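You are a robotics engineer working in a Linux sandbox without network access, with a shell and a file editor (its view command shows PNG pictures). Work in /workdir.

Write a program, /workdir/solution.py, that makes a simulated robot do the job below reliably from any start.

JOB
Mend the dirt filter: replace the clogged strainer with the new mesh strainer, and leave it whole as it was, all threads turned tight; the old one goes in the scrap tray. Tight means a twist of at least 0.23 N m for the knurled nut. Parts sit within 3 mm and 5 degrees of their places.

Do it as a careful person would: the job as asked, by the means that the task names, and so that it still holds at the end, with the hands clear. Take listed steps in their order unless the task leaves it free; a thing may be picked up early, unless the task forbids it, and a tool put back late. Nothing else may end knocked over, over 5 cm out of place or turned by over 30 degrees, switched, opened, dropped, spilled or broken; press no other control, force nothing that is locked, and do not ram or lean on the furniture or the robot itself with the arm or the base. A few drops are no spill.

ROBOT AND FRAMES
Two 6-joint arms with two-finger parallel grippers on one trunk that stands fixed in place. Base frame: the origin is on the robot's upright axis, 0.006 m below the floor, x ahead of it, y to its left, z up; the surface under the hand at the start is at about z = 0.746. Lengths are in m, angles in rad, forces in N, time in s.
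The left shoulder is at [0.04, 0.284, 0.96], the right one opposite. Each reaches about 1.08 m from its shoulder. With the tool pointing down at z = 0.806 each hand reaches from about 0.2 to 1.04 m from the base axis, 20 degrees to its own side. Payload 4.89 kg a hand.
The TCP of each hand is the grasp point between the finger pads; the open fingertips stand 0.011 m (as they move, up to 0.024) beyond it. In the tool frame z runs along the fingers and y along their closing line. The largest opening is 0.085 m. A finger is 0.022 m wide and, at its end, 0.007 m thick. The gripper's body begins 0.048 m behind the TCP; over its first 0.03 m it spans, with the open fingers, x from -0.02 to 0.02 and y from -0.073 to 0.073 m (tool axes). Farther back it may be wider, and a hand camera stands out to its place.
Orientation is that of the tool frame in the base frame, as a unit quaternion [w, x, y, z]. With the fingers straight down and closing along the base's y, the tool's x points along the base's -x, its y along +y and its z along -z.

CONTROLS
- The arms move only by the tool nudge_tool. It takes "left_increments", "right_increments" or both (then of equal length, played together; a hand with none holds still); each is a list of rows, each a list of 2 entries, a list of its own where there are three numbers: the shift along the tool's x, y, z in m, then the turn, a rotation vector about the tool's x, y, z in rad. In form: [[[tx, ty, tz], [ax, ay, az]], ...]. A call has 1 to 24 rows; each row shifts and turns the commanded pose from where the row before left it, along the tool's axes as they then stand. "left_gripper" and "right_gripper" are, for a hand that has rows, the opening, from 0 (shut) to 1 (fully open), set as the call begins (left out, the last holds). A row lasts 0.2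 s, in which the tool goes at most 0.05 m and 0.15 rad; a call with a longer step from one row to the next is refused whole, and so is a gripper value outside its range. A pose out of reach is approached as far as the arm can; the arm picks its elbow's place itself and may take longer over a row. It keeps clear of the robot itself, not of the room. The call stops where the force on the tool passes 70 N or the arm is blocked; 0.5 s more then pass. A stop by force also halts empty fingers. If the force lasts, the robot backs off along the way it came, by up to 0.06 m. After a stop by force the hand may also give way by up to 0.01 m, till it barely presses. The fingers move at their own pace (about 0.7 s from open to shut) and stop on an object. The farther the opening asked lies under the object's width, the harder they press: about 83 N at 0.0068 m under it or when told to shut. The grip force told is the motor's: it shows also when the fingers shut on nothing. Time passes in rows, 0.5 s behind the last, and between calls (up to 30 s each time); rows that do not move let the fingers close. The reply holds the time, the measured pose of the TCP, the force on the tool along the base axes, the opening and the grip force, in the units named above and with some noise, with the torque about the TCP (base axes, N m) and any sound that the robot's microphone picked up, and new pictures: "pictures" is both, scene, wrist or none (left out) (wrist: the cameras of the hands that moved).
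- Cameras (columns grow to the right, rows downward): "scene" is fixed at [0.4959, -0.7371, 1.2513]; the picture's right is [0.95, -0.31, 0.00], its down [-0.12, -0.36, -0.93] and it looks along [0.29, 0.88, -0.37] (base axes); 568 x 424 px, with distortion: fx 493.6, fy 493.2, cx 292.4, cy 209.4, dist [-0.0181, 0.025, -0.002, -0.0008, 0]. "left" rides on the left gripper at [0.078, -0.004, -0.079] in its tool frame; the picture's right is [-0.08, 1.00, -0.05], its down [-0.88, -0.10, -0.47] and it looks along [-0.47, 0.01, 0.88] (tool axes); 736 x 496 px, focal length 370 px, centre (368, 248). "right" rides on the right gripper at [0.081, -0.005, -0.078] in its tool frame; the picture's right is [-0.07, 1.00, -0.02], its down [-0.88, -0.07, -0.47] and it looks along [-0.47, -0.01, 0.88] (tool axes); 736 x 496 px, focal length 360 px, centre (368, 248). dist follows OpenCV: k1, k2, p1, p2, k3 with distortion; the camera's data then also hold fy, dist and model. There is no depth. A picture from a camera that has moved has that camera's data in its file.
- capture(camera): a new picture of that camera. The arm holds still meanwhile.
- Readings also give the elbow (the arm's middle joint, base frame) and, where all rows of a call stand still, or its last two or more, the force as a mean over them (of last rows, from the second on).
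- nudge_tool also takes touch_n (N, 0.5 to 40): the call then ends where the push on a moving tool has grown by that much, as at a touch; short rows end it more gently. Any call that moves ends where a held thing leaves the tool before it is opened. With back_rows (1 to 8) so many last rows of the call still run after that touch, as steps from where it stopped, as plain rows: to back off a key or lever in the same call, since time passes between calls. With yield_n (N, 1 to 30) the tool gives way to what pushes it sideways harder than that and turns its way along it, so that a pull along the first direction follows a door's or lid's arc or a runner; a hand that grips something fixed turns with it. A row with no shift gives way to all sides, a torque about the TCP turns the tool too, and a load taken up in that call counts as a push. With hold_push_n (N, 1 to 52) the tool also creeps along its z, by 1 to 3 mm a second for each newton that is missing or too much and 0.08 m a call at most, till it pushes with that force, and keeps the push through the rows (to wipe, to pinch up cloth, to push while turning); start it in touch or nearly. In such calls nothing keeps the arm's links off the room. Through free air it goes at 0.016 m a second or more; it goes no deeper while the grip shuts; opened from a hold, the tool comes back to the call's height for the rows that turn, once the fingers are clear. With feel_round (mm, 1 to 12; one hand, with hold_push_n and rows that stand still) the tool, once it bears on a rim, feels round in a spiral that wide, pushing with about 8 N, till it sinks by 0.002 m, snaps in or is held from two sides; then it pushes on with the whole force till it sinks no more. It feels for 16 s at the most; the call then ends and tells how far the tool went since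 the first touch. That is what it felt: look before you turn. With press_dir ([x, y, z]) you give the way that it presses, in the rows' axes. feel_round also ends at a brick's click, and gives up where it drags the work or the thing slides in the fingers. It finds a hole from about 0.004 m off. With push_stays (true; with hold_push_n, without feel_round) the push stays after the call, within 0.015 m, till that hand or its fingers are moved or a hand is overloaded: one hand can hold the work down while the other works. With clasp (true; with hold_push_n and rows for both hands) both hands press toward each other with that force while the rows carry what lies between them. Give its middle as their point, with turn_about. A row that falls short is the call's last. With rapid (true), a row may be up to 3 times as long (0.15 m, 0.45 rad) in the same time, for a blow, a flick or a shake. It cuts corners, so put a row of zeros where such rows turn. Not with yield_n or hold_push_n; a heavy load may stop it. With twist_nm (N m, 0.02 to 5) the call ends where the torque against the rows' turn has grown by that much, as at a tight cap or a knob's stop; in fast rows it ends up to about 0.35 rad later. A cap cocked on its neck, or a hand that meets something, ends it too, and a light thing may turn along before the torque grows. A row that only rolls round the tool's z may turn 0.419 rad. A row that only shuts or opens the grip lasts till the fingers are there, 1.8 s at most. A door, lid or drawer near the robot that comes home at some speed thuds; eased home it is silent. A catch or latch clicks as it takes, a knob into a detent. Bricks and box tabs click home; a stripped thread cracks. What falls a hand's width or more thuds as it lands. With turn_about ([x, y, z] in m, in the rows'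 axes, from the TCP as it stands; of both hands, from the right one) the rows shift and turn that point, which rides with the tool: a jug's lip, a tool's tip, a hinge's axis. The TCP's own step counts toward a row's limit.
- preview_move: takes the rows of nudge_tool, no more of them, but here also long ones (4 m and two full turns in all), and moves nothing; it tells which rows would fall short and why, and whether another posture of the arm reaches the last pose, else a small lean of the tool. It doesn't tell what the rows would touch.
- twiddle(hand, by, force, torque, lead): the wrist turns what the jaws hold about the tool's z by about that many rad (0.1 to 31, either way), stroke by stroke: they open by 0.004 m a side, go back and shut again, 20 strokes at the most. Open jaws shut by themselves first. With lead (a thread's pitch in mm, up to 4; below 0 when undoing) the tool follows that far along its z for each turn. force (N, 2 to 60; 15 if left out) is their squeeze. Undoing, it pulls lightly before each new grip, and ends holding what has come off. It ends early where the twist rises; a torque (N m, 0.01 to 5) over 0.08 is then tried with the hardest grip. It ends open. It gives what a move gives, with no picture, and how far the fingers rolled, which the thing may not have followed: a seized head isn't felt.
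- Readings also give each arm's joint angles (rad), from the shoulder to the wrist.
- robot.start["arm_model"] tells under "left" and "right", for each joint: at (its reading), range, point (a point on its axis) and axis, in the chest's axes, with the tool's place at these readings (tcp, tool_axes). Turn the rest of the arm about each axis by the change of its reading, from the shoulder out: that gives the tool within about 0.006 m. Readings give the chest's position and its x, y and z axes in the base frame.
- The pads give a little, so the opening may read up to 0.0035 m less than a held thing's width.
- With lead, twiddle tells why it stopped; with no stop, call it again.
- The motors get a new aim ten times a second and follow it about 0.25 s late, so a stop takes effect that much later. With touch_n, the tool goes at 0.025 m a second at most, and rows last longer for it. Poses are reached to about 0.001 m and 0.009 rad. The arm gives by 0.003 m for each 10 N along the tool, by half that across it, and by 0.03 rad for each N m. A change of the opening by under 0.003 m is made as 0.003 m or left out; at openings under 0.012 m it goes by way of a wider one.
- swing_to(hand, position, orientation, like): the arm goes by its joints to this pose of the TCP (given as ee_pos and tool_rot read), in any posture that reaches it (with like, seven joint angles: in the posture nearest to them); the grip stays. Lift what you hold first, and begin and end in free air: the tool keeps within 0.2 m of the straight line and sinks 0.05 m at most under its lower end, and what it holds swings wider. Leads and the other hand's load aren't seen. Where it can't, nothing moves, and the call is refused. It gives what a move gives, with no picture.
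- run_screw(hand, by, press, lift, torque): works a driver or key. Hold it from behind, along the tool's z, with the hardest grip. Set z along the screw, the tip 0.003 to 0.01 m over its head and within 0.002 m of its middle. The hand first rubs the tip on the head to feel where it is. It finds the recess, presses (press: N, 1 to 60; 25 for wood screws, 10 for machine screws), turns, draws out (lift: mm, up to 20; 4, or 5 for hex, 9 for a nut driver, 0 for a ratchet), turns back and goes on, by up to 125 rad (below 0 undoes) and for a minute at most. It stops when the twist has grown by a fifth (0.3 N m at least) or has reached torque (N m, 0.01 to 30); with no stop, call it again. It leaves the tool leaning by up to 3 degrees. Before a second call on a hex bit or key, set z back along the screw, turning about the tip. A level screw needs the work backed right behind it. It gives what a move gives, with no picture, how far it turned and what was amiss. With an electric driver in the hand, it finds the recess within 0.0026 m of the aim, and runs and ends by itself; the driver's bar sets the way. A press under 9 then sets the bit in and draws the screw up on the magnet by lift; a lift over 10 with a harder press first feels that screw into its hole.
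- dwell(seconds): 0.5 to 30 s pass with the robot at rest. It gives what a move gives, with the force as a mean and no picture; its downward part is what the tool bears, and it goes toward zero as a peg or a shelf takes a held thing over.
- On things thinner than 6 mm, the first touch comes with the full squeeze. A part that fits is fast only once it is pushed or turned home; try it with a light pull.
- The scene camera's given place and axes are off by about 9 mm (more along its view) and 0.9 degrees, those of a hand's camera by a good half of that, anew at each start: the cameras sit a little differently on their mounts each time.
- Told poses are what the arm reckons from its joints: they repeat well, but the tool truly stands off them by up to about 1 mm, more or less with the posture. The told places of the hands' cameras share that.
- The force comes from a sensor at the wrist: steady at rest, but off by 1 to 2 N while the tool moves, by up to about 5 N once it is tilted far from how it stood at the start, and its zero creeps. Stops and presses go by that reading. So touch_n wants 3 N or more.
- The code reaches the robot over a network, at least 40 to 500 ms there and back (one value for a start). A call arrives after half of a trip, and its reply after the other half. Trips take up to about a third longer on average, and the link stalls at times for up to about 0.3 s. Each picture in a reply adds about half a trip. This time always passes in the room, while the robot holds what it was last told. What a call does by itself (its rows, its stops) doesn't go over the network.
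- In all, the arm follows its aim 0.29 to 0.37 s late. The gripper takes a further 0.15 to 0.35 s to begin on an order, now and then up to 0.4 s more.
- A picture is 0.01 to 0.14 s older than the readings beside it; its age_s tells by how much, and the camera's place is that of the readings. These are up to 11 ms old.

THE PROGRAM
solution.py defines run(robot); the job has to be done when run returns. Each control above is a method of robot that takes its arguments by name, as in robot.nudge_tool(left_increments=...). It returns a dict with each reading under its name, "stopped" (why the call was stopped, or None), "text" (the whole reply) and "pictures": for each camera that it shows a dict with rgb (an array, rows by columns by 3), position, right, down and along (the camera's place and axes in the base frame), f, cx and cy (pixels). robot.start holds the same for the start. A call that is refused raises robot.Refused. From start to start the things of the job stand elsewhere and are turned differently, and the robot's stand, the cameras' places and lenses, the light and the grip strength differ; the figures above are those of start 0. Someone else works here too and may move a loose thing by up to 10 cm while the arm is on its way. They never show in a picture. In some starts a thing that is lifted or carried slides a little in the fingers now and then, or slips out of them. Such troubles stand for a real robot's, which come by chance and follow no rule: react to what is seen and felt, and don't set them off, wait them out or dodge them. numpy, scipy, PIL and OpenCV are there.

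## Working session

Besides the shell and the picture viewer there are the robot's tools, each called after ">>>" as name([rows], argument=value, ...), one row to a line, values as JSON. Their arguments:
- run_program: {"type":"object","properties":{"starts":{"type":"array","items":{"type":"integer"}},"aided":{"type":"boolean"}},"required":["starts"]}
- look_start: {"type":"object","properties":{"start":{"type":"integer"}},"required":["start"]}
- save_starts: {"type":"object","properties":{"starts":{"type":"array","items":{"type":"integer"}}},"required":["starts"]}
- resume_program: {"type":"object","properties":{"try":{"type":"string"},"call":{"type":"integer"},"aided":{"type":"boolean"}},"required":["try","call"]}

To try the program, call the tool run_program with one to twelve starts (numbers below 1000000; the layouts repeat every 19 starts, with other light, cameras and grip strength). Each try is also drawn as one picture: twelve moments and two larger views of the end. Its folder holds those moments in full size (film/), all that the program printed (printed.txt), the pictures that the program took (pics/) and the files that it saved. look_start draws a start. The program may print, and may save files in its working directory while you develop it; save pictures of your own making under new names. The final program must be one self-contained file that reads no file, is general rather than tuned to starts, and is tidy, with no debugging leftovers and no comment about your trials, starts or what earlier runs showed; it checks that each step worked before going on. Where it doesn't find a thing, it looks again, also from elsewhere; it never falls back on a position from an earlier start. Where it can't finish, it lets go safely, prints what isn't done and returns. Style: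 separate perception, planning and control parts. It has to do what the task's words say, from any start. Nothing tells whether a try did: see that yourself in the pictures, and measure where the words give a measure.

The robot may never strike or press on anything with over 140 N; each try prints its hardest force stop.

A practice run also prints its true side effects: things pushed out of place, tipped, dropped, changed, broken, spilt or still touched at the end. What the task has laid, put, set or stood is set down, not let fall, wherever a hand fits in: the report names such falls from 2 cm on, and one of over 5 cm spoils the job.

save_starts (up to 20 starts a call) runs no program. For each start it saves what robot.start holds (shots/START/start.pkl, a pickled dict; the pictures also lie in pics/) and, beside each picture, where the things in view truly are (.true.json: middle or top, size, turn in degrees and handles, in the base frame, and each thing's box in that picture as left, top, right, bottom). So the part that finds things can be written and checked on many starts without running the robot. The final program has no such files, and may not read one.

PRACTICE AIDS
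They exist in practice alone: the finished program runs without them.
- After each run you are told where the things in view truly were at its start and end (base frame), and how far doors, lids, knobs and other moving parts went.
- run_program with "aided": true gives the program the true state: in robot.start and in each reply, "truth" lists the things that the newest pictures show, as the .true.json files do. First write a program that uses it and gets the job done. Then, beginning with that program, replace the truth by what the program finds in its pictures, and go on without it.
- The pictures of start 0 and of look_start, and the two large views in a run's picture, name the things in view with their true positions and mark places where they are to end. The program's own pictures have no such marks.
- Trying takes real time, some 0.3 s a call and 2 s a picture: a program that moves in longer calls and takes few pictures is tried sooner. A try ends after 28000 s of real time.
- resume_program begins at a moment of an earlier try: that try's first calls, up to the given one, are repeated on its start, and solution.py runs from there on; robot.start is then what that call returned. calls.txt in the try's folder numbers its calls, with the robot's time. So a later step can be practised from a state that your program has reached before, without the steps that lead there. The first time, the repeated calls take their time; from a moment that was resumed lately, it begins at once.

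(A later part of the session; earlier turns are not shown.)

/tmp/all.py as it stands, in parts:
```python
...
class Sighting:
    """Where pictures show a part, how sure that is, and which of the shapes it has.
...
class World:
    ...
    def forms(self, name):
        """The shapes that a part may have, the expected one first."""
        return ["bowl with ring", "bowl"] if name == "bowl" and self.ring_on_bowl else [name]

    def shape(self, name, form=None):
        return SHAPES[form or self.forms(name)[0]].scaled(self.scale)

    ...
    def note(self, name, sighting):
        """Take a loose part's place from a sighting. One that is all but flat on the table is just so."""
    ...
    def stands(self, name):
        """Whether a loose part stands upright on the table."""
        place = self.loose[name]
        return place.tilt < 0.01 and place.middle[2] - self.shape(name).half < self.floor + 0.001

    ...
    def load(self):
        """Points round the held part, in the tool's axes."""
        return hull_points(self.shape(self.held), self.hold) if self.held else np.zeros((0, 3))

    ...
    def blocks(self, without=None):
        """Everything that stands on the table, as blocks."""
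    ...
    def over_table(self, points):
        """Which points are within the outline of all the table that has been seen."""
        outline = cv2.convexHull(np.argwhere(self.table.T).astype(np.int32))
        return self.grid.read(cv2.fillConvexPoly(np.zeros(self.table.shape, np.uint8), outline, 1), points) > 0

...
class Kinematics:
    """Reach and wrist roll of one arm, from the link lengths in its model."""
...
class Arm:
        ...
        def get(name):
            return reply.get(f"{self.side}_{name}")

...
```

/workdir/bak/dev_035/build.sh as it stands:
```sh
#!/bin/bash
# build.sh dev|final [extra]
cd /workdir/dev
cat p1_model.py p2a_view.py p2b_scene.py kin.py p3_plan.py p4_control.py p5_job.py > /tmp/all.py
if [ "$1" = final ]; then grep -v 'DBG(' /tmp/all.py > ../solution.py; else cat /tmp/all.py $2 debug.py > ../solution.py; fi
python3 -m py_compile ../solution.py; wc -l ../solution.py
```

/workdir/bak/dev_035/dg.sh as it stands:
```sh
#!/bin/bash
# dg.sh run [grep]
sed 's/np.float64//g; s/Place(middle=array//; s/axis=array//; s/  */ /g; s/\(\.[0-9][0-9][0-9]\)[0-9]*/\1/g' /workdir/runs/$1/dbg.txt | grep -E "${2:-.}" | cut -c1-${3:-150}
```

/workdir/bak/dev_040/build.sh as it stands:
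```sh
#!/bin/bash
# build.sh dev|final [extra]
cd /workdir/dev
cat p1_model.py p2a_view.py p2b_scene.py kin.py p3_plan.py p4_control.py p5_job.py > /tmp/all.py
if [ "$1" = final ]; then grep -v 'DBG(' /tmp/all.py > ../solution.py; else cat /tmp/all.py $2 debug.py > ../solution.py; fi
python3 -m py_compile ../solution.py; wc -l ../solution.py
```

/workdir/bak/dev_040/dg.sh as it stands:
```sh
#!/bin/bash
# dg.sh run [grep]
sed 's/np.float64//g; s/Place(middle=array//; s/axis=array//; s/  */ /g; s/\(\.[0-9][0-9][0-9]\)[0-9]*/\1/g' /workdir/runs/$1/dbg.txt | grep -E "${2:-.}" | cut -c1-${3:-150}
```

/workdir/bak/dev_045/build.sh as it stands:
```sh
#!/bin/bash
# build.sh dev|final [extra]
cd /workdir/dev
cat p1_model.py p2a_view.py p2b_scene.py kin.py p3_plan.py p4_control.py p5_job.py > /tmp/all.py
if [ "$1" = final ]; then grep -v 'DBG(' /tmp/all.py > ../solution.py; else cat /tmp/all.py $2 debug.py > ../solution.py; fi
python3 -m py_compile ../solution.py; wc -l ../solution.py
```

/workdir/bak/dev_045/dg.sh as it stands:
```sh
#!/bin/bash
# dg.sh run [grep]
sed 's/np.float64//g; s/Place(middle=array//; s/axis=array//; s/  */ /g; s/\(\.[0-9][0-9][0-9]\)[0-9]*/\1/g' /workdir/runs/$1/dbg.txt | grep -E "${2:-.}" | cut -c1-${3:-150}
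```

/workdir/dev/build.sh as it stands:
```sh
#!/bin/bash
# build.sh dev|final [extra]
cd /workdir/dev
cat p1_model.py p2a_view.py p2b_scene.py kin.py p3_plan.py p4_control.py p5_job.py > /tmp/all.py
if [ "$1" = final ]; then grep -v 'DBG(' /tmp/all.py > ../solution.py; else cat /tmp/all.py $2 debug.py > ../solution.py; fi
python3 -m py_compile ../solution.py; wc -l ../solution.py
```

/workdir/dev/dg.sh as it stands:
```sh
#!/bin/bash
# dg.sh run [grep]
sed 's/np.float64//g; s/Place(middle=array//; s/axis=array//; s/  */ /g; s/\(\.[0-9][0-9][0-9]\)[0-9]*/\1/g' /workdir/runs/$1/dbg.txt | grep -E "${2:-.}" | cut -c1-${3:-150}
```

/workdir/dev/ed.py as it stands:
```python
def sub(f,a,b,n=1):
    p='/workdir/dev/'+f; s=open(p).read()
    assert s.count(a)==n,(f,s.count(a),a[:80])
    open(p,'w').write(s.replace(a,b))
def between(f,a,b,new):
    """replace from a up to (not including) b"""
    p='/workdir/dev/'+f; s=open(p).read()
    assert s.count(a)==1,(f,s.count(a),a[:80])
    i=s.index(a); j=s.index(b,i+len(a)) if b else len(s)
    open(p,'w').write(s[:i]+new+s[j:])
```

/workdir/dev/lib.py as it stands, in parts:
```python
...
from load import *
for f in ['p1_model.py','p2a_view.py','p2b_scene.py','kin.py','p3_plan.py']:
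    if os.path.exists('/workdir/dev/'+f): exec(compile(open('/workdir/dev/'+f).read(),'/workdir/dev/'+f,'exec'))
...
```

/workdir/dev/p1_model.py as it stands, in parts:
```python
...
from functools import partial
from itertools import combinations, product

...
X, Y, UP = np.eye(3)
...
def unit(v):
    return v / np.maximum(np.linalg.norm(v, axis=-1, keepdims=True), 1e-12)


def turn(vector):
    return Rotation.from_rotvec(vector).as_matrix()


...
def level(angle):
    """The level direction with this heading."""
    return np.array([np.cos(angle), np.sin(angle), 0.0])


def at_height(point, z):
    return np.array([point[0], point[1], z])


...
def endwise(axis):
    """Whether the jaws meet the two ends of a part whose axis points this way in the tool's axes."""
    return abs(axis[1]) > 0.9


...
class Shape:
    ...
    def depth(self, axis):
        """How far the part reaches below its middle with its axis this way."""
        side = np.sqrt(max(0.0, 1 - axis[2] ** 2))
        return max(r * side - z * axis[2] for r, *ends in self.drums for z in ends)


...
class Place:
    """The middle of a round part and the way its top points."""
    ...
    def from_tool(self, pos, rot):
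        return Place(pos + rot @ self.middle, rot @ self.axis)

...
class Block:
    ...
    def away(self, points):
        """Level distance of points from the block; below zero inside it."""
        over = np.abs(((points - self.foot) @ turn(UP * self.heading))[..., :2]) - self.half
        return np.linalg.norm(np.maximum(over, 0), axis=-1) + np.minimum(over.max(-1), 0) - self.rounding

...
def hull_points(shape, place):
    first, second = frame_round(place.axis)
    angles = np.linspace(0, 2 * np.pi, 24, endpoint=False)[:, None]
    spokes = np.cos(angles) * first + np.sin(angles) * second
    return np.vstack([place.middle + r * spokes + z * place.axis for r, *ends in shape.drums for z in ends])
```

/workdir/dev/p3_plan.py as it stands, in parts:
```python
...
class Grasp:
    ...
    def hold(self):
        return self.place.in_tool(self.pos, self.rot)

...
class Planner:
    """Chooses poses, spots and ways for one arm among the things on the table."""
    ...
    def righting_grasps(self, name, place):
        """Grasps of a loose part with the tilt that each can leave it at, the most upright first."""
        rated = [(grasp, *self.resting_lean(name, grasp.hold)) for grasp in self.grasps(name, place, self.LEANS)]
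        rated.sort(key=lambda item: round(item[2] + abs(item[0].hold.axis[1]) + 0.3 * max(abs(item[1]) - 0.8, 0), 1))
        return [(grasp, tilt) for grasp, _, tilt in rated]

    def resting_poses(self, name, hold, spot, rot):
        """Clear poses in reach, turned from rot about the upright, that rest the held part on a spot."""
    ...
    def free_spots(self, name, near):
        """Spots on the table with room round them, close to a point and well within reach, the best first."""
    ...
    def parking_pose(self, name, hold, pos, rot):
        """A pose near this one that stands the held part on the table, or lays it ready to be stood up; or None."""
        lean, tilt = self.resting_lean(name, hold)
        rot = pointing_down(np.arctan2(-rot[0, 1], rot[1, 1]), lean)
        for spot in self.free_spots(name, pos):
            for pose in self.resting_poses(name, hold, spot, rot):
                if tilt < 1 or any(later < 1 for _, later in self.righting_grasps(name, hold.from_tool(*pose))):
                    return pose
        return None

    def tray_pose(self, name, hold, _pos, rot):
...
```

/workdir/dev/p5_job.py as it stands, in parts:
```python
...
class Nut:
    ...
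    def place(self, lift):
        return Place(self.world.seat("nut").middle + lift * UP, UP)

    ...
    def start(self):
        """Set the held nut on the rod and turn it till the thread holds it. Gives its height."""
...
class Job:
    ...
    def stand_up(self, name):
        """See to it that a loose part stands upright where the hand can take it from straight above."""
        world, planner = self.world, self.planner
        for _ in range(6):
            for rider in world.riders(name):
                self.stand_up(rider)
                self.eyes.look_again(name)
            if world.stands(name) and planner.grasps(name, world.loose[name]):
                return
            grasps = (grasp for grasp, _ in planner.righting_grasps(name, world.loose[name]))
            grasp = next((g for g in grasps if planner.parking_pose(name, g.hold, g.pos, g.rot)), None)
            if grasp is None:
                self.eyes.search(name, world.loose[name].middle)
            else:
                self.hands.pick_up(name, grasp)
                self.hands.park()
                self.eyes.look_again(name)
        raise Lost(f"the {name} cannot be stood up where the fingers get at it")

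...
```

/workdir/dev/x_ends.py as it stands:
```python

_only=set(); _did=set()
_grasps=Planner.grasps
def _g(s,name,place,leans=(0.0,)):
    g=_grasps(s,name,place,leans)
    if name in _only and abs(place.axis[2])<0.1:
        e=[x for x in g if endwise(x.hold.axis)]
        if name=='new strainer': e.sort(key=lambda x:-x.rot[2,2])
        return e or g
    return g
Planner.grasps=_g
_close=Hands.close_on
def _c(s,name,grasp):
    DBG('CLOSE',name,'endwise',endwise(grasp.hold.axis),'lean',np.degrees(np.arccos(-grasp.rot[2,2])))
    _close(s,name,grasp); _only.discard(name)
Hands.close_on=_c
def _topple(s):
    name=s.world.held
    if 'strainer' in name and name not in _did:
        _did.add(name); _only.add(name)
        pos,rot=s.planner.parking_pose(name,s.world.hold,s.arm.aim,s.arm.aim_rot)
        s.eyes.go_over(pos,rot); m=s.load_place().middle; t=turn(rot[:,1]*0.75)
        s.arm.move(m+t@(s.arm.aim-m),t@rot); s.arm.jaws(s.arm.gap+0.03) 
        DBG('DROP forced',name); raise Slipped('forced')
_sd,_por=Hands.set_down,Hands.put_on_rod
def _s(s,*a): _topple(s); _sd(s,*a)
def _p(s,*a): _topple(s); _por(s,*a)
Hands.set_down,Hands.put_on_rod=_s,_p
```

```bash
cd /workdir/dev; ls ../runs | grep 048; ls ../runs/048_start98 ../runs/048_start90 2>&1 | tail -8; free -m; for s in 102 103; do echo == $s; ./dg.sh 048_start$s '.' 200 | sed -n '/hold old/,/felt new/p'; done
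```

```text
048_start102
048_start103
048_start90
048_start98
cap_0361.pkl
cap_0365.pkl
cap_0368.pkl
cap_0371.pkl
dbg.txt
pics
printed.txt
solution.py
               total        used        free      shared  buff/cache   available
Mem:            3984         386        3497          13         360        3598
Swap:              0           0           0
== 102
[230 414s] hold old strainer [ 1. 0.3 39.3] 0.95 seen [-1.6 -0.1 2.3] 0 0.036 42 ERR [-1.5 -0.6 0.1] tilt 0/0
[235 426s] DROP forced old strainer
[235 426s] TROUBLE forced
[246 450s] on rod old strainer 0 0 ERR [ 87.1 -111.9 58.1] tilt 0/90
[255 461s] search old strainer ([0.607, 0.024, 0.762]), ([ 0.994, 0.105, -0.017])) 0.887 ERR [ 0.2 -0.1 -0.7] tilt 91/90
[265 485s] closer old strainer ([0.607 , 0.026, 0.763]), ([-0.985, -0.166, 0.021])) 0.749 ERR [-0. 1.6 0.8] tilt 89/90
[265 485s] CPU 12.58 rss MB 332
[272 510s] approach old strainer 0.892 ERR [-0.4 -0.1 0.8] tilt 89/90
[275 514s] approach old strainer 0.903 ERR [-0.3 -0.5 0.8] tilt 89/90
[278 518s] approach old strainer 0.878 ERR [-0.6 -0.1 0.8] tilt 89/90
[279 519s] flip old strainer 0.878 0.916
[279 519s] CLOSE old strainer endwise True lean 0
[283 523s] hold old strainer [-0. 0.1 12.7] 0.81 seen [-1.1 -0.5 1.8] -2.808e-22 0.061 39.2 ERR [-0.5 0.7 0.8] tilt 90/90
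[287 528s] in hand old strainer [-0.073 0. 0.467] 1.92e-14 0.966 ERR [-0.1 0.8 1.2] tilt 90/90 TRUESLIDE [-0.1 0. 0.4]
[290 533s] set down old strainer [0.378 0.370 0.068] ([0.711, 0.128, 0.767]), ([-0.937, 0.348, -0. ]))
[304 557s] closer old strainer ([0.711, 0.129 , 0.766]), ([ 0.923, -0.382, 0.010])) 0.893 ERR [-0.2 -0. 0.6] tilt 89/90
[319 580s] approach new strainer 0.967 ERR [-0.3 -0.1 -0.1] tilt 0/0
[322 583s] approach new strainer 0.960 ERR [-0.2 -0.2 -0.1] tilt 0/0
[325 587s] approach new strainer 0.918 ERR [-0.8 -0.3 -0.1] tilt 0/0
[326 588s] flip new strainer 0.918 0.905
[326 588s] CLOSE new strainer endwise False lean 8.538e-07
[330 592s] hold new strainer [-0.2 -0.1 40.4] 0.93 seen [-2.1 0. 2.9] 0 0.036 33.1 ERR [-1.2 0.2 -0.1] tilt 0/0
[333 597s] !! call [0.793, -0.240, 0.819] None ['right hand out of reach, approached as far as the arm can: row 7 (row 7: joint 3 at its end (1 is at the shoulder); short by 0.005 m and 0.105 rad)']
[333 597s] TROUBLE the right arm did not get to its aim
[339 606s] in hand new strainer [ 0.515 0. -0.340] 3.181e-14 0.917 ERR [-0.7 0.1 0.6] tilt 0/0
[342 610s] set down new strainer [ 0.228 -0.164 -0.063] ([ 0.794, -0.246, 0.775]), ([0.000, 0.000, 1. ]))
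[356 636s] closer new strainer ([ 0.794, -0.246, 0.775]), ([0., 0., 1.])) 0.892 ERR [-0.1 0.6 -0.1] tilt 0/0
[362 647s] approach new strainer 0.973 ERR [-0.1 0.4 -0.1] tilt 0/0
[365 650s] approach new strainer 0.928 ERR [-0.3 0.4 -0.1] tilt 0/0
[368 654s] approach new strainer 0.905 ERR [-0.2 0.4 -0.1] tilt 0/0
[369 655s] flip new strainer 0.905 0.892
[369 655s] CLOSE new strainer endwise False lean 8.538e-07
[374 660s] hold new strainer [ 0.5 0.3 39.3] 0.96 seen [-1.7 -0.1 2.5] 0 0.035 27.3 ERR [-0.9 -0.3 -0.1] tilt 0/0
[378 667s] in hand new strainer [ 0.329 -0. 0.100] 6.361e-15 0.900 ERR [-1.3 0.4 0.5] tilt 0/0
[384 672s] in hand new strainer [ 0.071 0. -0.288] 6.361e-15 0.897 ERR [-0.8 -0.4 0.4] tilt 0/0
[390 684s] push new strainer -0 [-0.130 0.024] [0. 0.2 0.5]
[402 706s] on rod new strainer -0.815 0.948 ERR [-0.5 0.6 -0.7] tilt 0/0
[406 714s] felt new strainer -0.438
== 103
[233 448s] hold old strainer [-0.4 -0. 30.4] 0.8 seen [-1.2 0.1 2. ] 4.337e-19 0.033 16.9 ERR [ 0.9 -0.5 0.3] tilt 0/0
[238 460s] DROP forced old strainer
[238 460s] TROUBLE forced
[249 484s] on rod old strainer -1.747 0.052 ERR [ 61.7 117.6 50.5] tilt 0/90
[258 496s] search old strainer ([ 0.559, -0.072, 0.764]), ([0.929, 0.368 , 0.002])) 0.888 ERR [ 0.2 0.8 -1.2] tilt 90/90
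[268 522s] closer old strainer ([ 0.559, -0.072, 0.766]), ([ 0.929, 0.369, -0.004])) 0.817 ERR [0.2 0.3 0.1] tilt 90/90
[274 536s] approach old strainer 1.0 ERR [-0. 0.4 0.1] tilt 90/90
[277 541s] approach old strainer 0.989 ERR [0. 0.6 0.1] tilt 90/90
[280 545s] approach old strainer 1.0 ERR [0. 0.7 0.1] tilt 90/90
[281 546s] flip old strainer 1.0 1.0
[281 546s] CLOSE old strainer endwise True lean 0
[288 553s] hold old strainer [ 0. -0.1 13.5] 1.0 seen [-0.523 -0.082 0.638] 0 0.055 19.2 ERR [0.2 0.2 0.1] tilt 90/90
[293 563s] in hand old strainer [-0.53 0. 0.281] 1.358e-14 1.0 ERR [ 0.4 -0.2 0.5] tilt 90/90 TRUESLIDE [-0.6 -0. 0.4]
[296 569s] set down old strainer [1.148 0.635 0.063] ([0.578, 0.264, 0.770]), ([-0.801, -0.597, -0. ]))
[310 593s] closer old strainer ([0.604, 0.231, 0.769]), ([ 0.801, 0.597, -0.002])) 0.815 ERR [ 0.2 0.1 -0.1] tilt 90/90
[325 617s] approach new strainer 0.944 ERR [-0. -0.4 0.6] tilt 0/0
[328 620s] approach new strainer 0.966 ERR [-0.1 -0.2 0.6] tilt 0/0
[331 625s] approach new strainer 0.802 ERR [ 0.1 -0.3 0.6] tilt 0/0
[332 626s] flip new strainer 0.802 0.789
[332 626s] CLOSE new strainer endwise False lean 0
[339 633s] hold new strainer [ 1.9 -0.1 30.8] 0.91 seen [-1.8 0.1 1.8] 3.253e-19 0.033 16.8 ERR [-0.7 -0.7 0.6] tilt 0/0
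[342 638s] !! call [0.752, -0.059, 0.812] None ['right hand out of reach, approached as far as the arm can: row 6 (row 6: joint 3 at its end (1 is at the shoulder); short by 0.005 m and 0.105 rad)']
[342 638s] TROUBLE the right arm did not get to its aim
[348 648s] in hand new strainer [ 0.156 -0. -0.082] 6.361e-15 0.931 ERR [-0.7 -0.8 0.6] tilt 0/0
[351 653s] set down new strainer [0.622 0.041 0.038 ] ([ 0.745, -0.065, 0.777]), ([-0.000, -0.000, 1. ]))
[365 680s] closer new strainer ([ 0.747, -0.065, 0.777]), ([0., 0., 1.])) 0.934 ERR [ 0.2 -0.6 0.3] tilt 0/0
[371 691s] approach new strainer 0.962 ERR [-0. -0.4 0.3] tilt 0/0
[374 694s] approach new strainer 0.962 ERR [-0.1 -0.5 0.3] tilt 0/0
[377 699s] approach new strainer 0.956 ERR [-0.2 -1.1 0.3] tilt 0/0
[378 700s] flip new strainer 0.956 0.947
[378 700s] CLOSE new strainer endwise False lean 0
[383 705s] hold new strainer [-0.2 -0.2 32.7] 0.94 seen [-1.6 0. 1.7] 4.337e-19 0.033 19.6 ERR [ 0. -0.1 0.3] tilt 0/0
[387 712s] in hand new strainer [ 0.036 -0. 0.066] 5.556e-17 0.938 ERR [-0.5 -0. 0.3] tilt 0/0
[392 717s] in hand new strainer [-0.699 0. 0.674] 5.556e-17 0.972 ERR [-0.5 -0.3 -0.1] tilt 0/0
[398 729s] push new strainer -0.1 [0.093 0.088] [ 1.1 -1. 1.6]
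[410 753s] on rod new strainer 0.156 0.951 ERR [ 0. -0.5 0.4] tilt 0/0
[414 761s] felt new strainer -0.197
```

```bash
cd /workdir/dev; for s in 98 90; do echo == $s; ./dg.sh 048_start$s '.' 200 | tail -22; cat ../runs/048_start$s/printed.txt; ls -l --time-style=full-iso ../runs/048_start$s | tail -7; done
```

```text
== 98
[269 522s] approach old strainer 0.989 ERR [-0.2 -0.2 0.7] tilt 90/90
[272 526s] approach old strainer 0.989 ERR [-0.3 -0.3 0.7] tilt 90/90
[275 531s] approach old strainer 1.0 ERR [-0.2 -0.3 0.7] tilt 90/90
[276 532s] flip old strainer 1.0 1.0
[276 532s] CLOSE old strainer endwise True lean 0
[283 539s] hold old strainer [ 0.8 -0.4 13.9] 0.85 seen [-1.6 0. 1.9] 3.004e-22 0.057 36.7 ERR [-0.9 0.6 0.7] tilt 90/90
[287 547s] in hand old strainer [ 0.489 0. -0.857] 5.09e-15 1.0 ERR [-0.4 0.4 0.4] tilt 90/90 TRUESLIDE [ 0.3 -0.6 -0.3]
[290 552s] set down old strainer [ 0.977 -0.219 0.259] ([0.676 , 0.115, 0.756]), ([-0.781, -0.624, -0. ]))
[305 581s] closer old strainer ([0.682, 0.109, 0.757 ]), ([-0.782, -0.622, -0.008])) 0.854 ERR [0.1 0.5 0. ] tilt 90/90
[320 604s] approach new strainer 0.926 ERR [-0.7 0.3 0.6] tilt 0/0
[323 607s] approach new strainer 0.953 ERR [-0.6 -0.1 0.6] tilt 0/0
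[326 612s] approach new strainer 0.907 ERR [-0.7 0. 0.6] tilt 0/0
[327 613s] flip new strainer 0.907 0.907
[327 613s] CLOSE new strainer endwise False lean 0
[334 619s] hold new strainer [ 0. -0.1 33.8] 0.95 seen [-1.9 0.2 2.6] 0 0.033 30.9 ERR [-1.2 0.1 0.6] tilt 0/0
[338 626s] DROP forced new strainer
[338 626s] TROUBLE forced
[349 650s] on rod new strainer 0 0 ERR [142. 68.2 54.6] tilt 0/90
[358 661s] search new strainer ([ 0.519, -0.149, 0.752]), ([-0.955, -0.292, 0.027])) 0.921 ERR [0.8 0.6 0.2] tilt 88/90
[368 687s] closer new strainer ([ 0.519, -0.149, 0.753]), ([ 0.955, 0.294, -0.010])) 0.774 ERR [0.2 0.6 1.2] tilt 91/90
[368 687s] CPU 11.76 rss MB 332
[371 702s] CPU 1.288e+04 rss MB 332
Trouble: forced.
Trouble: forced.
-rw-r--r-- 1 agent agent 488335 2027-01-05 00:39:56.252711559 +0000 cap_0365.pkl
-rw-r--r-- 1 agent agent 447792 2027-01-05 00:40:00.282711354 +0000 cap_0368.pkl
-rw-r--r-- 1 agent agent 492828 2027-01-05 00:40:21.208638776 +0000 cap_0371.pkl
-rw-r--r-- 1 agent agent   5635 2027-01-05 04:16:47.352166870 +0000 dbg.txt
drwxr-xr-x 2 agent agent   4096 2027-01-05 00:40:21.180303824 +0000 pics
-rw-r--r-- 1 agent agent     34 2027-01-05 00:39:16.623542964 +0000 printed.txt
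-rw-r--r-- 1 agent agent 109349 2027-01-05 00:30:38.115180181 +0000 solution.py
== 90
[124 270s] felt bowl -1.091
[136 292s] on rod bowl with ring 0.241 0.957 ERR [-0.7 -0.3 6.3] tilt 0/0
[138 297s] CLOSE bowl endwise False lean 0
[145 305s] hold bowl [ 0.5 0.3 26.4] 0.89 seen [-0.459 0.017 0.454] -1.084e-19 0.052 20.5 ERR [-0.8 -1.1 6.1] tilt 0/0
[150 315s] in hand bowl [ 0.030 0. -0.145] 3.181e-14 0.865 ERR [-0.8 -0.8 5.8] tilt 0/0
[153 320s] set down bowl [0.179 0.937 0.294] ([ 0.592, -0.165, 0.780]), ([0.000, 0.000, 1. ]))
[168 347s] on rod insert 0.379 0.983 ERR [-0.7 -0.4 0.4] tilt 0/0
[170 352s] CLOSE insert endwise False lean 0
[176 359s] hold insert [ 0.3 0.2 25.6] 0.86 seen [-0.146 -0.013 0.243] 5.421e-20 0.022 21.1 ERR [-0.7 -0.9 -1. ] tilt 0/0
[185 369s] in hand insert [-0.246 0. 0.385] 6.361e-15 1.0 ERR [-0.1 -0.6 0. ] tilt 0/0
[185 369s] on rod old strainer 0.171 0.933 ERR [-1.2 -0.5 -0.5] tilt 0/0
[189 376s] in hand insert [-0.239 -0. 0.042] 6.361e-15 1.0 ERR [-0.9 -0.9 -1. ] tilt 0/0
[192 381s] set down insert [-0.425 0.793 0.020] ([ 0.697, -0.240, 0.745]), ([0.000, 0.000, 1. ]))
[207 409s] on rod old strainer -0.219 0.915 ERR [-1. -0.4 -0.9] tilt 0/0
[209 415s] CLOSE old strainer endwise False lean 8.594
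[216 422s] hold old strainer [ 2.7 0.2 32.1] 0.73 seen [-1. -0. 2.4] 0 0.033 17.6 ERR [-1.1 -0.8 -0.7] tilt 0/0
[221 435s] DROP forced old strainer
[221 435s] TROUBLE forced
[232 459s] on rod old strainer -2.917 0.148 ERR [ 81.9 -123.7 49.4] tilt 0/90
[241 472s] search old strainer ([0.644, 0.032 , 0.752]), ([0.976, 0.216, 0.003 ])) 0.887 ERR [-0.2 -1. 0.1] tilt 90/90
[251 498s] closer old strainer ([0.644, 0.032, 0.752]), ([ 0.977, 0.211, -0.015 ])) 0.817 ERR [-0.7 -0.4 0.2] tilt 91/90
[254 505s] CPU 1.059e+04 rss MB 334
Trouble: forced.
-rw-r--r-- 1 agent agent 402816 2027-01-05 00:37:09.136465667 +0000 cap_0248.pkl
-rw-r--r-- 1 agent agent 388806 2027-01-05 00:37:13.222070605 +0000 cap_0251.pkl
-rw-r--r-- 1 agent agent 401610 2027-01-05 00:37:20.991213312 +0000 cap_0254.pkl
-rw-r--r-- 1 agent agent   3645 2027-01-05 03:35:14.928047717 +0000 dbg.txt
drwxr-xr-x 2 agent agent   4096 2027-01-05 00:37:20.943400011 +0000 pics
-rw-r--r-- 1 agent agent     17 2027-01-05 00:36:33.375535159 +0000 printed.txt
-rw-r--r-- 1 agent agent 109349 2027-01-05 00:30:38.291716654 +0000 solution.py
```

```bash
cd /workdir/dev; cat > /tmp/e.py <<'E'
import sys; sys.path.insert(0,'/workdir/dev')
from ed import *
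sub('p1_model.py','from itertools import combinations, product','from itertools import combinations, islice, product')
f='p3_plan.py'
sub(f,'''        for spot in self.free_spots(name, pos):
            for pose in self.resting_poses(name, hold, spot, rot):
                if tilt < 1 or any(later < 1 for _, later in self.righting_grasps(name, hold.from_tool(*pose))):
                    return pose
        return None
''','''        poses = (pose for spot in self.free_spots(name, pos) for pose in self.resting_poses(name, hold, spot, rot))
        first = None
        for pose in islice(poses, 48):
            if tilt < 1 or any(later < 1 for _, later in self.righting_grasps(name, hold.from_tool(*pose))):
                return pose
            first = first or pose
        return first

    def grasp_to_park(self, name, place):
        """The best of the righting grasps with which the part can be parked; or None."""
        by_hold = {}
        for grasp, _ in self.righting_grasps(name, place):
            by_hold.setdefault(tuple(grasp.hold.axis.round(1)), grasp)
        grasps = islice(by_hold.values(), 40)
        return next((g for g in grasps if self.parking_pose(name, g.hold, g.pos, g.rot)), None)
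''')
sub('p5_job.py','''            grasps = (grasp for grasp, _ in planner.righting_grasps(name, world.loose[name]))
            grasp = next((g for g in grasps if planner.parking_pose(name, g.hold, g.pos, g.rot)), None)
''','''            grasp = planner.grasp_to_park(name, world.loose[name])
''')
sub('x_ends.py','if name in _only and abs','if name in _only and place is s.world.loose.get(name) and abs')
sub('x_ends.py','turn(rot[:,1]*0.75)','turn(rot[:,1]*0.75*(-1 if (turn(rot[:,1]*0.75)@rot[:,2])@level(s.planner.yaw)<0 else 1))')
E
python3 /tmp/e.py; cat > t_plan.py <<'E'
from t_first import *
import pickle
R,w,V,T=first('047_start99')
st=pickle.load(open(sorted(glob.glob('/workdir/shots/*/start.pkl'))[0],'rb'))
P=Planner(Kinematics(st,'right'),w)
w.stack=[]
for n,p in (('insert',[0.545,-0.097]),('bowl',[0.8,-0.128]),('nut',[0.485,-0.022])): w.loose[n]=Place(at_height(p,w.floor+w.shape(n).half),UP)
def sim(name,place,verbose=False):
    keep=w.loose.get(name); t=time.time(); seq=''
    for k in range(6):
        w.note(name,Sighting(place,1,w.forms(name)[0]))
        if w.stands(name) and P.grasps(name,w.loose[name]): break
        g=P.grasp_to_park(name,w.loose[name])
        if g is None: seq+='X'; break
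        seq+='E' if endwise(g.hold.axis) else 's'
        pose=P.parking_pose(name,g.hold,g.pos,g.rot); place=g.hold.from_tool(*pose)
        if place.tilt<w.shape(name).steady: place=Place(at_height(place.middle,w.floor+w.shape(name).half),UP)
        if verbose: print(g.pos,g.rot[:,2],g.gap,place)
    else: seq+='L'
    w.loose.pop(name)
    if keep: w.loose[name]=keep
    return seq,time.time()-t
print(sim('new strainer',Place(np.array([0.915,0.029,0.753]),unit(np.array([0.29,-0.957,0]))),True))
rng=np.random.default_rng(0)
from collections import Counter
for name,tilts in (('new strainer',[np.pi/2]),('nut',[np.pi,np.pi/2]),('insert',[2.13,np.pi]),('bowl',[np.pi/2])):
    C=Counter(); mx=0; sh=w.shape(name); bad=[]
    while sum(C.values())<40:
        tl=rng.choice(tilts); ax=np.cos(tl)*UP+np.sin(tl)*level(rng.uniform(0,6.28)); p=at_height(w.foot+rng.normal(0,0.15,3),w.floor+sh.depth(ax)); pl=Place(p,ax)
        if min(b.away(hull_points(sh,pl)).min() for b in w.blocks(name))<0 or not w.over_table(p): continue
        s,t=sim(name,pl); C[s]+=1; mx=max(mx,t)
        if s[-1:] in 'XL': bad.append((p[:2].round(2).tolist(),round(tl,1),round(1000*min(b.away(hull_points(sh,pl)).min() for b in w.blocks(name)))))
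    print(name,dict(C),'max %.1fs'%mx,str(bad).replace('np.float64',''),flush=True)
E
timeout 560 python3 t_plan.py
```

```text
[0.9112 0.0278 0.7658] [ 0.2828  0.0857 -0.9553] 0.07760399999999999 Place(middle=array([ 0.8098, -0.0226,  0.7535]), axis=array([ 0.29 , -0.957, -0.   ]))
[0.8017 0.0042 0.767 ] [ 0.1261 -0.4163 -0.9004] 0.0537624 Place(middle=array([ 0.8098, -0.0026,  0.7655]), axis=array([0., 0., 1.]))
('Es', 1.3446075916290283)
new strainer {'s': 31, 'X': 1, 'Es': 2, 'sss': 2, 'ss': 4} max 2.5s [([0.88, -0.15], (1.6), 2)]
nut {'s': 17, 'ss': 18, 'X': 5} max 1.4s [([0.53, -0.06], (1.6), 5), ([0.82, -0.07], (1.6), 20), ([0.88, -0.22], (1.6), 2), ([0.98, 0.11], (3.1), 12), ([0.81, -0.07], (1.6), 17)]
insert {'ss': 23, 's': 16, 'X': 1} max 1.5s [([0.92, 0.14], (2.1), 73)]
bowl {'ss': 3, 's': 33, 'sss': 4} max 2.1s []
```

```bash
cd /workdir/dev; ./build.sh dev x_ends.py
```

```text
2215 ../solution.py
```

>>> run_program(starts=[98,90,102,103], aided=true)

```text
start 98: the program ran to its end; ended at 1322 s after 723 calls; force stops 0; side effects: none; picture: runs/049_start98/film.png
truly, at the start (base frame, m): mesh strainer middle [0.503, -0.126, 0.764], turned -178.0 degrees; filter bowl middle [0.661, -0.082, 0.817], turned -94.0 degrees; magnet ring middle [0.661, -0.082, 0.864], turned -94.0 degrees; knurled nut middle [0.661, -0.082, 0.88], turned -98.0 degrees; scrap tray top [0.675, 0.119, 0.739], turned -93.0 degrees; scrap tray middle [0.675, 0.119, 0.751], turned -93.0 degrees
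truly, at the end (base frame, m): mesh strainer middle [0.661, -0.082, 0.806], turned -47.0 degrees; filter bowl middle [0.662, -0.082, 0.817], turned -93.0 degrees; magnet ring middle [0.662, -0.082, 0.864], turned -93.0 degrees; knurled nut middle [0.661, -0.082, 0.879], turned -163.0 degrees; clogged strainer middle [0.675, 0.121, 0.757], turned -65.0 degrees; scrap tray top [0.675, 0.119, 0.739], turned -93.0 degrees
Trouble: forced.
Trouble: forced.
The nut is on its seat and bore 0.58 N m.
The filter is mended.

start 90: the program ran to its end; ended at 1740 s after 899 calls; force stops 0; side effects: none; picture: runs/049_start90/film.png
truly, at the start (base frame, m): mesh strainer middle [0.863, -0.138, 0.763], turned -125.0 degrees; filter bowl middle [0.728, -0.09, 0.816], turned -97.0 degrees; magnet ring middle [0.728, -0.09, 0.862], turned -97.0 degrees; knurled nut middle [0.728, -0.09, 0.877], turned -82.0 degrees; scrap tray top [0.771, 0.152, 0.739], turned -90.0 degrees; scrap tray middle [0.771, 0.152, 0.751], turned -90.0 degrees
truly, at the end (base frame, m): filter bowl middle [0.727, -0.09, 0.816], turned -98.0 degrees; magnet ring middle [0.728, -0.09, 0.862], turned -98.0 degrees; knurled nut middle [0.728, -0.09, 0.876], turned -162.0 degrees; clogged strainer middle [0.761, 0.142, 0.756], turned -55.0 degrees; scrap tray top [0.771, 0.152, 0.739], turned -90.0 degrees
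Trouble: the part slipped out of the fingers.
Trouble: forced.
Trouble: the part slipped out of the fingers.
Trouble: the part slipped out of the fingers.
The nut is on its seat and bore 0.56 N m.
The filter is mended.

start 102: the program ran to its end; ended at 1236 s after 708 calls; force stops 0; side effects: none; picture: runs/049_start102/film.png
truly, at the start (base frame, m): mesh strainer middle [0.775, -0.184, 0.776], turned -116.0 degrees; filter bowl middle [0.694, -0.087, 0.833], turned -100.0 degrees; magnet ring middle [0.694, -0.087, 0.883], turned -100.0 degrees; knurled nut middle [0.694, -0.087, 0.899], turned -100.0 degrees; scrap tray top [0.71, 0.129, 0.748], turned -83.0 degrees
truly, at the end (base frame, m): mesh strainer middle [0.695, -0.087, 0.821], turned -29.0 degrees; filter bowl middle [0.694, -0.087, 0.833], turned -100.0 degrees; magnet ring middle [0.694, -0.087, 0.883], turned -100.0 degrees; knurled nut middle [0.694, -0.087, 0.899], turned 76.0 degrees; clogged strainer middle [0.713, 0.129, 0.766], turned -114.0 degrees; scrap tray top [0.71, 0.129, 0.748], turned -83.0 degrees
Trouble: forced.
Trouble: forced.
The nut is on its seat and bore 0.60 N m.
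The filter is mended.

start 103: the program ran to its end; ended at 1463 s after 794 calls; force stops 0; side effects: none; picture: runs/049_start103/film.png
truly, at the start (base frame, m): mesh strainer middle [0.739, -0.006, 0.777], turned -53.0 degrees; filter bowl middle [0.62, 0.044, 0.829], turned -85.0 degrees; magnet ring middle [0.62, 0.044, 0.875], turned -85.0 degrees; knurled nut middle [0.62, 0.044, 0.89], turned -80.0 degrees; scrap tray top [0.58, 0.264, 0.753], turned -88.0 degrees; scrap tray middle [0.58, 0.264, 0.763], turned -88.0 degrees
truly, at the end (base frame, m): mesh strainer middle [0.621, 0.044, 0.818], turned 76.0 degrees; filter bowl middle [0.62, 0.045, 0.829], turned -86.0 degrees; magnet ring middle [0.62, 0.045, 0.875], turned -86.0 degrees; knurled nut middle [0.62, 0.044, 0.889], turned 48.0 degrees; clogged strainer middle [0.578, 0.269, 0.77], turned -75.0 degrees; scrap tray top [0.58, 0.264, 0.753], turned -88.0 degrees
solution.py:2126: RuntimeWarning: invalid value encountered in arccos
  DBG('CLOSE',name,'endwise',endwise(grasp.hold.axis),'lean',np.degrees(np.arccos(-grasp.rot[2,2])))
Trouble: forced.
Trouble: forced.
Trouble: the part slipped out of the fingers.
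Trouble: the insert was not as it had been seen.
The nut is on its seat and bore 0.56 N m.
The filter is mended.
```

```bash
cd /workdir/dev; for s in 98 90 102 103; do echo == $s; ./dg.sh 049_start$s 'CLOSE.*strainer|DROP|TROUBLE|!!|closer|felt new|SLID|hold.*strainer|END' 190 | tail -n +2; done
```

```text
== 98
[219 420s] CLOSE old strainer endwise False lean 0
[224 424s] hold old strainer [ 1. 0.2 32.5] 0.85 seen [-1.7 -0. 2.1] 0 0.034 35 ERR [-0.6 0.3 0.5] tilt 0/0
[229 436s] DROP forced old strainer
[229 436s] TROUBLE forced
[258 491s] closer old strainer ([ 0.559, -0.224, 0.753]), ([ 0.906 , 0.423, -0.009])) 0.855 ERR [0.1 0.7 1.2] tilt 91/90
[271 516s] CLOSE old strainer endwise True lean 0
[276 521s] hold old strainer [ 0.7 0.2 13.8] 1.0 seen [-0.392 -0.058 0.627 ] 5.035e-17 0.057 36.6 ERR [-0.4 0.5 1.2] tilt 90/90
[281 531s] in hand old strainer [-0.169 -0. -0.089] 1.633e-15 1.0 ERR [-1. 0.9 1.2] tilt 90/90 TRUESLIDE [-0.6 0.4 0. ]
[299 566s] closer old strainer ([0.674, 0.121, 0.757]), ([ 0.905, 0.424, -0.015])) 0.853 ERR [-0.3 0.5 0.5] tilt 91/90
[321 596s] CLOSE new strainer endwise False lean 0
[328 602s] hold new strainer [ 0.3 0.1 33.6] 0.83 seen [-1.4 0.1 2.6] 2.168e-19 0.033 31.1 ERR [-1.1 0.5 0.7] tilt 0/0
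[332 609s] DROP forced new strainer
[332 609s] TROUBLE forced
[361 665s] closer new strainer ([ 0.482, -0.156, 0.753]), ([-0.942, -0.334, 0.007])) 0.790 ERR [-0.1 0.3 1.1] tilt 90/90
[375 695s] CLOSE new strainer endwise True lean 60.16
[380 700s] hold new strainer [ 0.1 0.1 13.8] 1.0 seen [-0.323 -0.073 0.361] -5.907e-17 0.057 38.7 ERR [-0.1 -0.4 1.1] tilt 90/90
[384 706s] in hand new strainer [0.237 0. 0.184] 1.272e-14 0.969 ERR [-0.7 -0. 1.1] tilt 90/90 TRUESLIDE [0.8 0.5 0.2]
[402 743s] closer new strainer ([ 0.484, -0.134, 0.753]), ([ 0.997 , 0.077 , -0.006])) 0.845 ERR [0.1 0.1 1.3] tilt 90/90
[413 766s] CLOSE new strainer endwise False lean 34.38
[420 773s] hold new strainer [-15. -0.1 24.5] 0.94 seen [ 0.001 -0.004 -0.001] -1.11e-16 0.034 34.7 ERR [-0.8 -0. 1.3] tilt 90/90
[442 815s] closer new strainer ([ 0.460, -0.136, 0.764]), ([0., 0., 1.])) 0.947 ERR [-0.6 0.1 0.4] tilt 0/0
[453 828s] CLOSE new strainer endwise False lean 0
[460 835s] hold new strainer [-0.3 -0.1 34.1] 0.85 seen [-1.3 -0. 1.7] -2.168e-19 0.034 37.3 ERR [-1. 0.2 0.4] tilt 0/0
[491 889s] felt new strainer -0.243
[720 1312s] closer old strainer ([0.674, 0.121, 0.757]), ([-0.905, -0.423, 0.014 ])) 0.859 ERR [-0.2 0.5 0.3] tilt 89/90
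[723 1322s] END cpu 55.84 rss MB 332
== 90
[120 263s] !! call [0.680, -0.080, 0.907] stopped in row 5 (right hand): the held thing left the tool; the commanded pose is now the thud []
[120 263s] TROUBLE the part slipped out of the fingers
[149 326s] closer nut ([ 0.700, -0.008, 0.744]), ([0.069, 0.435, 0.897])) 0.859 ERR [-0.5 -2.2 -2.2] tilt 26/160
[169 360s] in hand nut [ 0.199 0. -0.269] 6.489e-15 0.901 ERR [-0.3 0.5 -2.2] tilt 0/173 TRUESLIDE [ 0.5 0.3 -0. ]
[187 397s] closer nut ([0.637, 0.034, 0.741]), ([-0.000, -0.007 , -1. ])) 0.874 ERR [-0.6 -0.2 -1.3] tilt 180/180
[208 432s] in hand nut [-0.200 -0. 0.220] 6.501e-15 0.991 ERR [-0.7 -0.8 0. ] tilt 90/90 TRUESLIDE [ 0.6 -1.5 -0.8]
[225 464s] closer nut ([0.628, 0.029, 0.750]), ([ 0.01 , -0.999, -0.010])) 0.930 ERR [-0.5 -0.6 0.7] tilt 91/90
[246 503s] in hand nut [ 0.120 -0. 0.071] 6.4e-15 0.951 ERR [-0.3 -0.2 0. ] tilt 1/2 TRUESLIDE [ 0.2 0.5 -1.5]
[264 542s] closer nut ([0.627, 0.017, 0.743 ]), ([ 0.003, -0.009, 1. ])) 0.933 ERR [-0.1 -0.5 -0. ] tilt 1/0
[352 696s] CLOSE old strainer endwise False lean 8.594
[358 703s] hold old strainer [ 2.2 -0.3 32.1] 0.78 seen [-0.9 -0. 2.2] 0 0.033 20.5 ERR [-0.8 -0.4 -0.8] tilt 0/0
[363 715s] DROP forced old strainer
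[363 715s] TROUBLE forced
[392 773s] closer old strainer ([ 0.590, -0.212, 0.752]), ([-0.943, -0.329, 0.025])) 0.863 ERR [-0.4 -0.2 0.1] tilt 89/90
[406 801s] CLOSE old strainer endwise True lean 8.538e-07
[412 808s] hold old strainer [ 0.7 0.3 15. ] 1.0 seen [-0.523 -0.046 1.066] -5.242e-17 0.056 20.9 ERR [-0.1 -0.2 0.1] tilt 90/90
[417 817s] in hand old strainer [-0.720 0. 0.753] 1.277e-14 0.955 ERR [ 0.5 -0.7 0. ] tilt 90/90 TRUESLIDE [-0.7 0.2 -0.1]
[434 848s] closer old strainer ([0.760, 0.141, 0.755]), ([ 0.824, 0.566, -0.022 ])) 0.919 ERR [-0.2 -0.9 -0.5] tilt 91/90
[456 883s] CLOSE new strainer endwise False lean 0
[462 889s] hold new strainer [-0.2 0. 32.2] 0.98 seen [-1.3 0. 2.3] 0 0.033 17.5 ERR [-0.7 -0.8 0.3] tilt 0/0
[464 893s] !! call [0.830, -0.196, 0.807] stopped in row 5 (right hand): the held thing left the tool; the commanded pose is now the None []
[464 893s] TROUBLE the part slipped out of the fingers
[494 951s] closer new strainer ([ 0.864, -0.166, 0.763]), ([0., 0., 1.])) 0.948 ERR [-0.9 -1.1 0.1] tilt 0/0
[507 973s] CLOSE new strainer endwise False lean 0
[514 980s] hold new strainer [ 0.2 0.1 32.8] 0.94 seen [-0.7 -0. 1.7] 4.337e-19 0.033 17 ERR [ 0. -0.8 0.1] tilt 0/0
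[545 1037s] felt new strainer -0.336
[614 1145s] !! call [0.653, -0.090, 0.928] stopped in row 8 (right hand): the held thing left the tool; the commanded pose is now the None []
[614 1145s] TROUBLE the part slipped out of the fingers
[642 1229s] closer bowl ([ 0.653, -0.103, 0.774]), ([0., 0., 1.])) 0.989 ERR [-0.8 0.2 -0.7] tilt 0/0
[680 1291s] closer ring ([ 0.612, -0.199, 0.741]), ([0., 0., 1.])) 0.979 ERR [-0.9 0.2 -0.5] tilt 0/0
[690 1315s] closer bowl ([ 0.653, -0.104, 0.775 ]), ([-0.002, -0.000, 1. ])) 0.916 ERR [-0.9 -0.1 -0. ] tilt 0/0
[896 1732s] closer old strainer ([0.760, 0.141 , 0.755]), ([ 0.824, 0.565, -0.022])) 0.899 ERR [-0.3 -1. -0.4] tilt 91/90
[899 1740s] END cpu 101.4 rss MB 335
== 102
[224 407s] CLOSE old strainer endwise False lean 8.538e-07
[231 414s] hold old strainer [ 0.4 0.4 38.8] 0.82 seen [-0.8 -0.1 2. ] -2.168e-19 0.036 42.2 ERR [-1. 0.2 0.1] tilt 0/0
[236 425s] DROP forced old strainer
[236 425s] TROUBLE forced
[266 483s] closer old strainer ([0.557, 0.043, 0.763]), ([ 0.995, 0.095, -0.024])) 0.862 ERR [ 0.2 -0.2 0.4] tilt 91/90
[280 508s] CLOSE old strainer endwise True lean 8.538e-07
[287 514s] hold old strainer [-0.6 0.2 12.7] 1.0 seen [-0.581 -0.118 0.919] -1.382e-17 0.061 36.4 ERR [-0.6 -0.6 0.4] tilt 90/90
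[291 520s] in hand old strainer [-0.019 -0. -0.190] 1.924e-14 1.0 ERR [-0.8 -0.7 1.1] tilt 90/90 TRUESLIDE [-0.4 0.2 0.7]
[308 549s] closer old strainer ([0.712, 0.129, 0.766]), ([ 0.907, -0.419, 0.003])) 0.881 ERR [-0.7 0.1 0.3] tilt 90/90
[330 579s] CLOSE new strainer endwise False lean 8.538e-07
[336 584s] hold new strainer [-0. 0.1 40.3] 0.86 seen [-0.9 -0.2 2.2] 1.084e-19 0.036 33.1 ERR [-0.1 -0.3 -0.1] tilt 0/0
[340 590s] DROP forced new strainer
[340 590s] TROUBLE forced
[369 643s] closer new strainer ([ 0.736, -0.238, 0.763 ]), ([-0.966, -0.253, -0.032])) 0.948 ERR [-0.6 0.3 0. ] tilt 92/90
[382 667s] CLOSE new strainer endwise True lean 60.16
[389 673s] hold new strainer [-0.7 -0.2 14. ] 0.98 seen [-1.1 -0.8 1.6] -3.606e-17 0.061 42.4 ERR [-0.4 0.3 0. ] tilt 90/90
[393 681s] SLID new strainer [-3.3 0. 2.7] 1.91e-15 0.882 ERR [ 0.5 -1.5 -2.5] tilt 90/90 TRUESLIDE [-1.5 0.1 0.5]
[411 714s] closer new strainer ([ 0.764, -0.283, 0.763]), ([ 0.872, 0.488, -0.011])) 0.881 ERR [ 0.1 -0.1 0.9] tilt 91/90
[423 738s] CLOSE new strainer endwise False lean 60.16
[427 742s] hold new strainer [11.6 0.1 34.9] 0.47 seen [-6.2 0.1 11.1] 1.665e-16 0.039 51 ERR [-3.9 2.8 0.9] tilt 89/90
[431 750s] in hand new strainer [-0.286 0. 0.017] 1.437e-14 0.629 ERR [-3.3 4.3 0.3] tilt 0/14 TRUESLIDE [ 0. 0.6 -0.6]
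[449 786s] closer new strainer ([ 0.746, -0.320, 0.775]), ([0., 0., 1.])) 0.950 ERR [-0.6 0.2 -0.1] tilt 0/0
[460 798s] CLOSE new strainer endwise False lean 8.538e-07
[464 802s] hold new strainer [ 0.1 0.5 38.1] 0.86 seen [-0.9 -0.2 2.2] 0 0.035 32.9 ERR [-0.6 -0.4 -0.1] tilt 0/0
[495 854s] felt new strainer -0.294
[705 1228s] closer old strainer ([0.712, 0.129 , 0.766]), ([-0.907, 0.419, -0.020])) 0.862 ERR [-0.6 -0. 0.6] tilt 91/90
[708 1236s] END cpu 48.91 rss MB 334
== 103
[231 444s] CLOSE old strainer endwise False lean nan
[238 451s] hold old strainer [ 0.6 0.2 31.9] 0.9 seen [-2. 0.1 2.6] -8.674e-19 0.033 19.3 ERR [0.3 0.1 0.6] tilt 0/0
[243 463s] DROP forced old strainer
[243 463s] TROUBLE forced
[272 519s] closer old strainer ([ 0.647, -0.093, 0.765]), ([ 0.959, 0.279, -0.034])) 0.798 ERR [ 0.6 -0.6 -0.3] tilt 92/90
[285 542s] CLOSE old strainer endwise False lean 8.538e-07
[292 549s] hold old strainer [-16.6 0.7 16.6] 0.94 seen [ 0.197 0.147 -0.439] 0 0.033 19.4 ERR [0.4 0.1 0.7] tilt 88/90
[297 559s] in hand old strainer [-0.353 -0. 0.756] 1.292e-14 0.956 ERR [ 0.2 -0.2 0.2] tilt 90/92 TRUESLIDE [-0.2 0.2 -0.5]
[314 592s] closer old strainer ([0.578, 0.268, 0.769]), ([-0.965, -0.260, 0.012])) 0.858 ERR [ 0.7 -0.4 -0.1] tilt 89/90
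[336 624s] CLOSE new strainer endwise False lean nan
[340 629s] hold new strainer [ 0.5 0.2 32.4] 0.9 seen [-2.1 0. 2.3] 2.168e-19 0.033 19.1 ERR [-0.8 -0.7 0.8] tilt 0/0
[344 636s] DROP forced new strainer
[344 636s] TROUBLE forced
[374 696s] closer new strainer ([ 0.716 , -0.084, 0.766]), ([-0.864, -0.502, 0.019])) 0.823 ERR [1. 0.4 0.5] tilt 89/90
[387 720s] CLOSE new strainer endwise True lean 60.16
[394 728s] hold new strainer [ 0.4 -0.2 13.8] 0.92 seen [-1.476 -0.191 1.294] -3.222e-18 0.055 19.4 ERR [0.1 0. 0.5] tilt 90/90
[395 730s] !! call [0.722, -0.095, 0.825] stopped in row 3 (right hand): the held thing left the tool; the commanded pose is now the None []
[395 730s] TROUBLE the part slipped out of the fingers
[424 786s] closer new strainer ([ 0.714, -0.054, 0.766]), ([ 0.778, 0.627, -0.019])) 0.825 ERR [0.6 0.1 0.1] tilt 91/90
[437 811s] CLOSE new strainer endwise False lean 34.38
[443 818s] hold new strainer [-12.3 0.4 25.4] 0.91 seen [-0.654 -0.078 1.030] 0 0.032 18.8 ERR [-0.6 -0.5 0.1] tilt 89/90
[464 856s] closer new strainer ([ 0.695, -0.126, 0.777]), ([0., 0., 1.])) 0.931 ERR [ 0.6 -0.4 0.6] tilt 0/0
[475 870s] CLOSE new strainer endwise False lean nan
[479 874s] hold new strainer [ 0.7 -0.1 31.6] 0.89 seen [-2.2 -0. 2.5] 0 0.033 18.9 ERR [-0.6 -0.3 0.6] tilt 0/0
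[509 928s] felt new strainer -0.616
[539 981s] closer insert ([ 0.494, -0.105, 0.759]), ([-0.001, 0.003, 1. ])) 0.969 ERR [0.9 0.1 0.9] tilt 0/0
[539 981s] TROUBLE the insert was not as it had been seen
[663 1174s] SLID nut [-1.069 0. 0.382] 2.544e-14 0.901 ERR [-0.3 -0.1 0.1] tilt 0/0
[667 1178s] SLID nut [ 0.349 -0. 0.367] 0 0.891 ERR [-0.1 0.2 0.3] tilt 0/0
[791 1454s] closer old strainer ([0.578, 0.268, 0.769]), ([-0.965, -0.259, 0.014])) 0.843 ERR [ 0.5 -0.4 -0.2] tilt 89/90
[794 1463s] END cpu 59.61 rss MB 335
```

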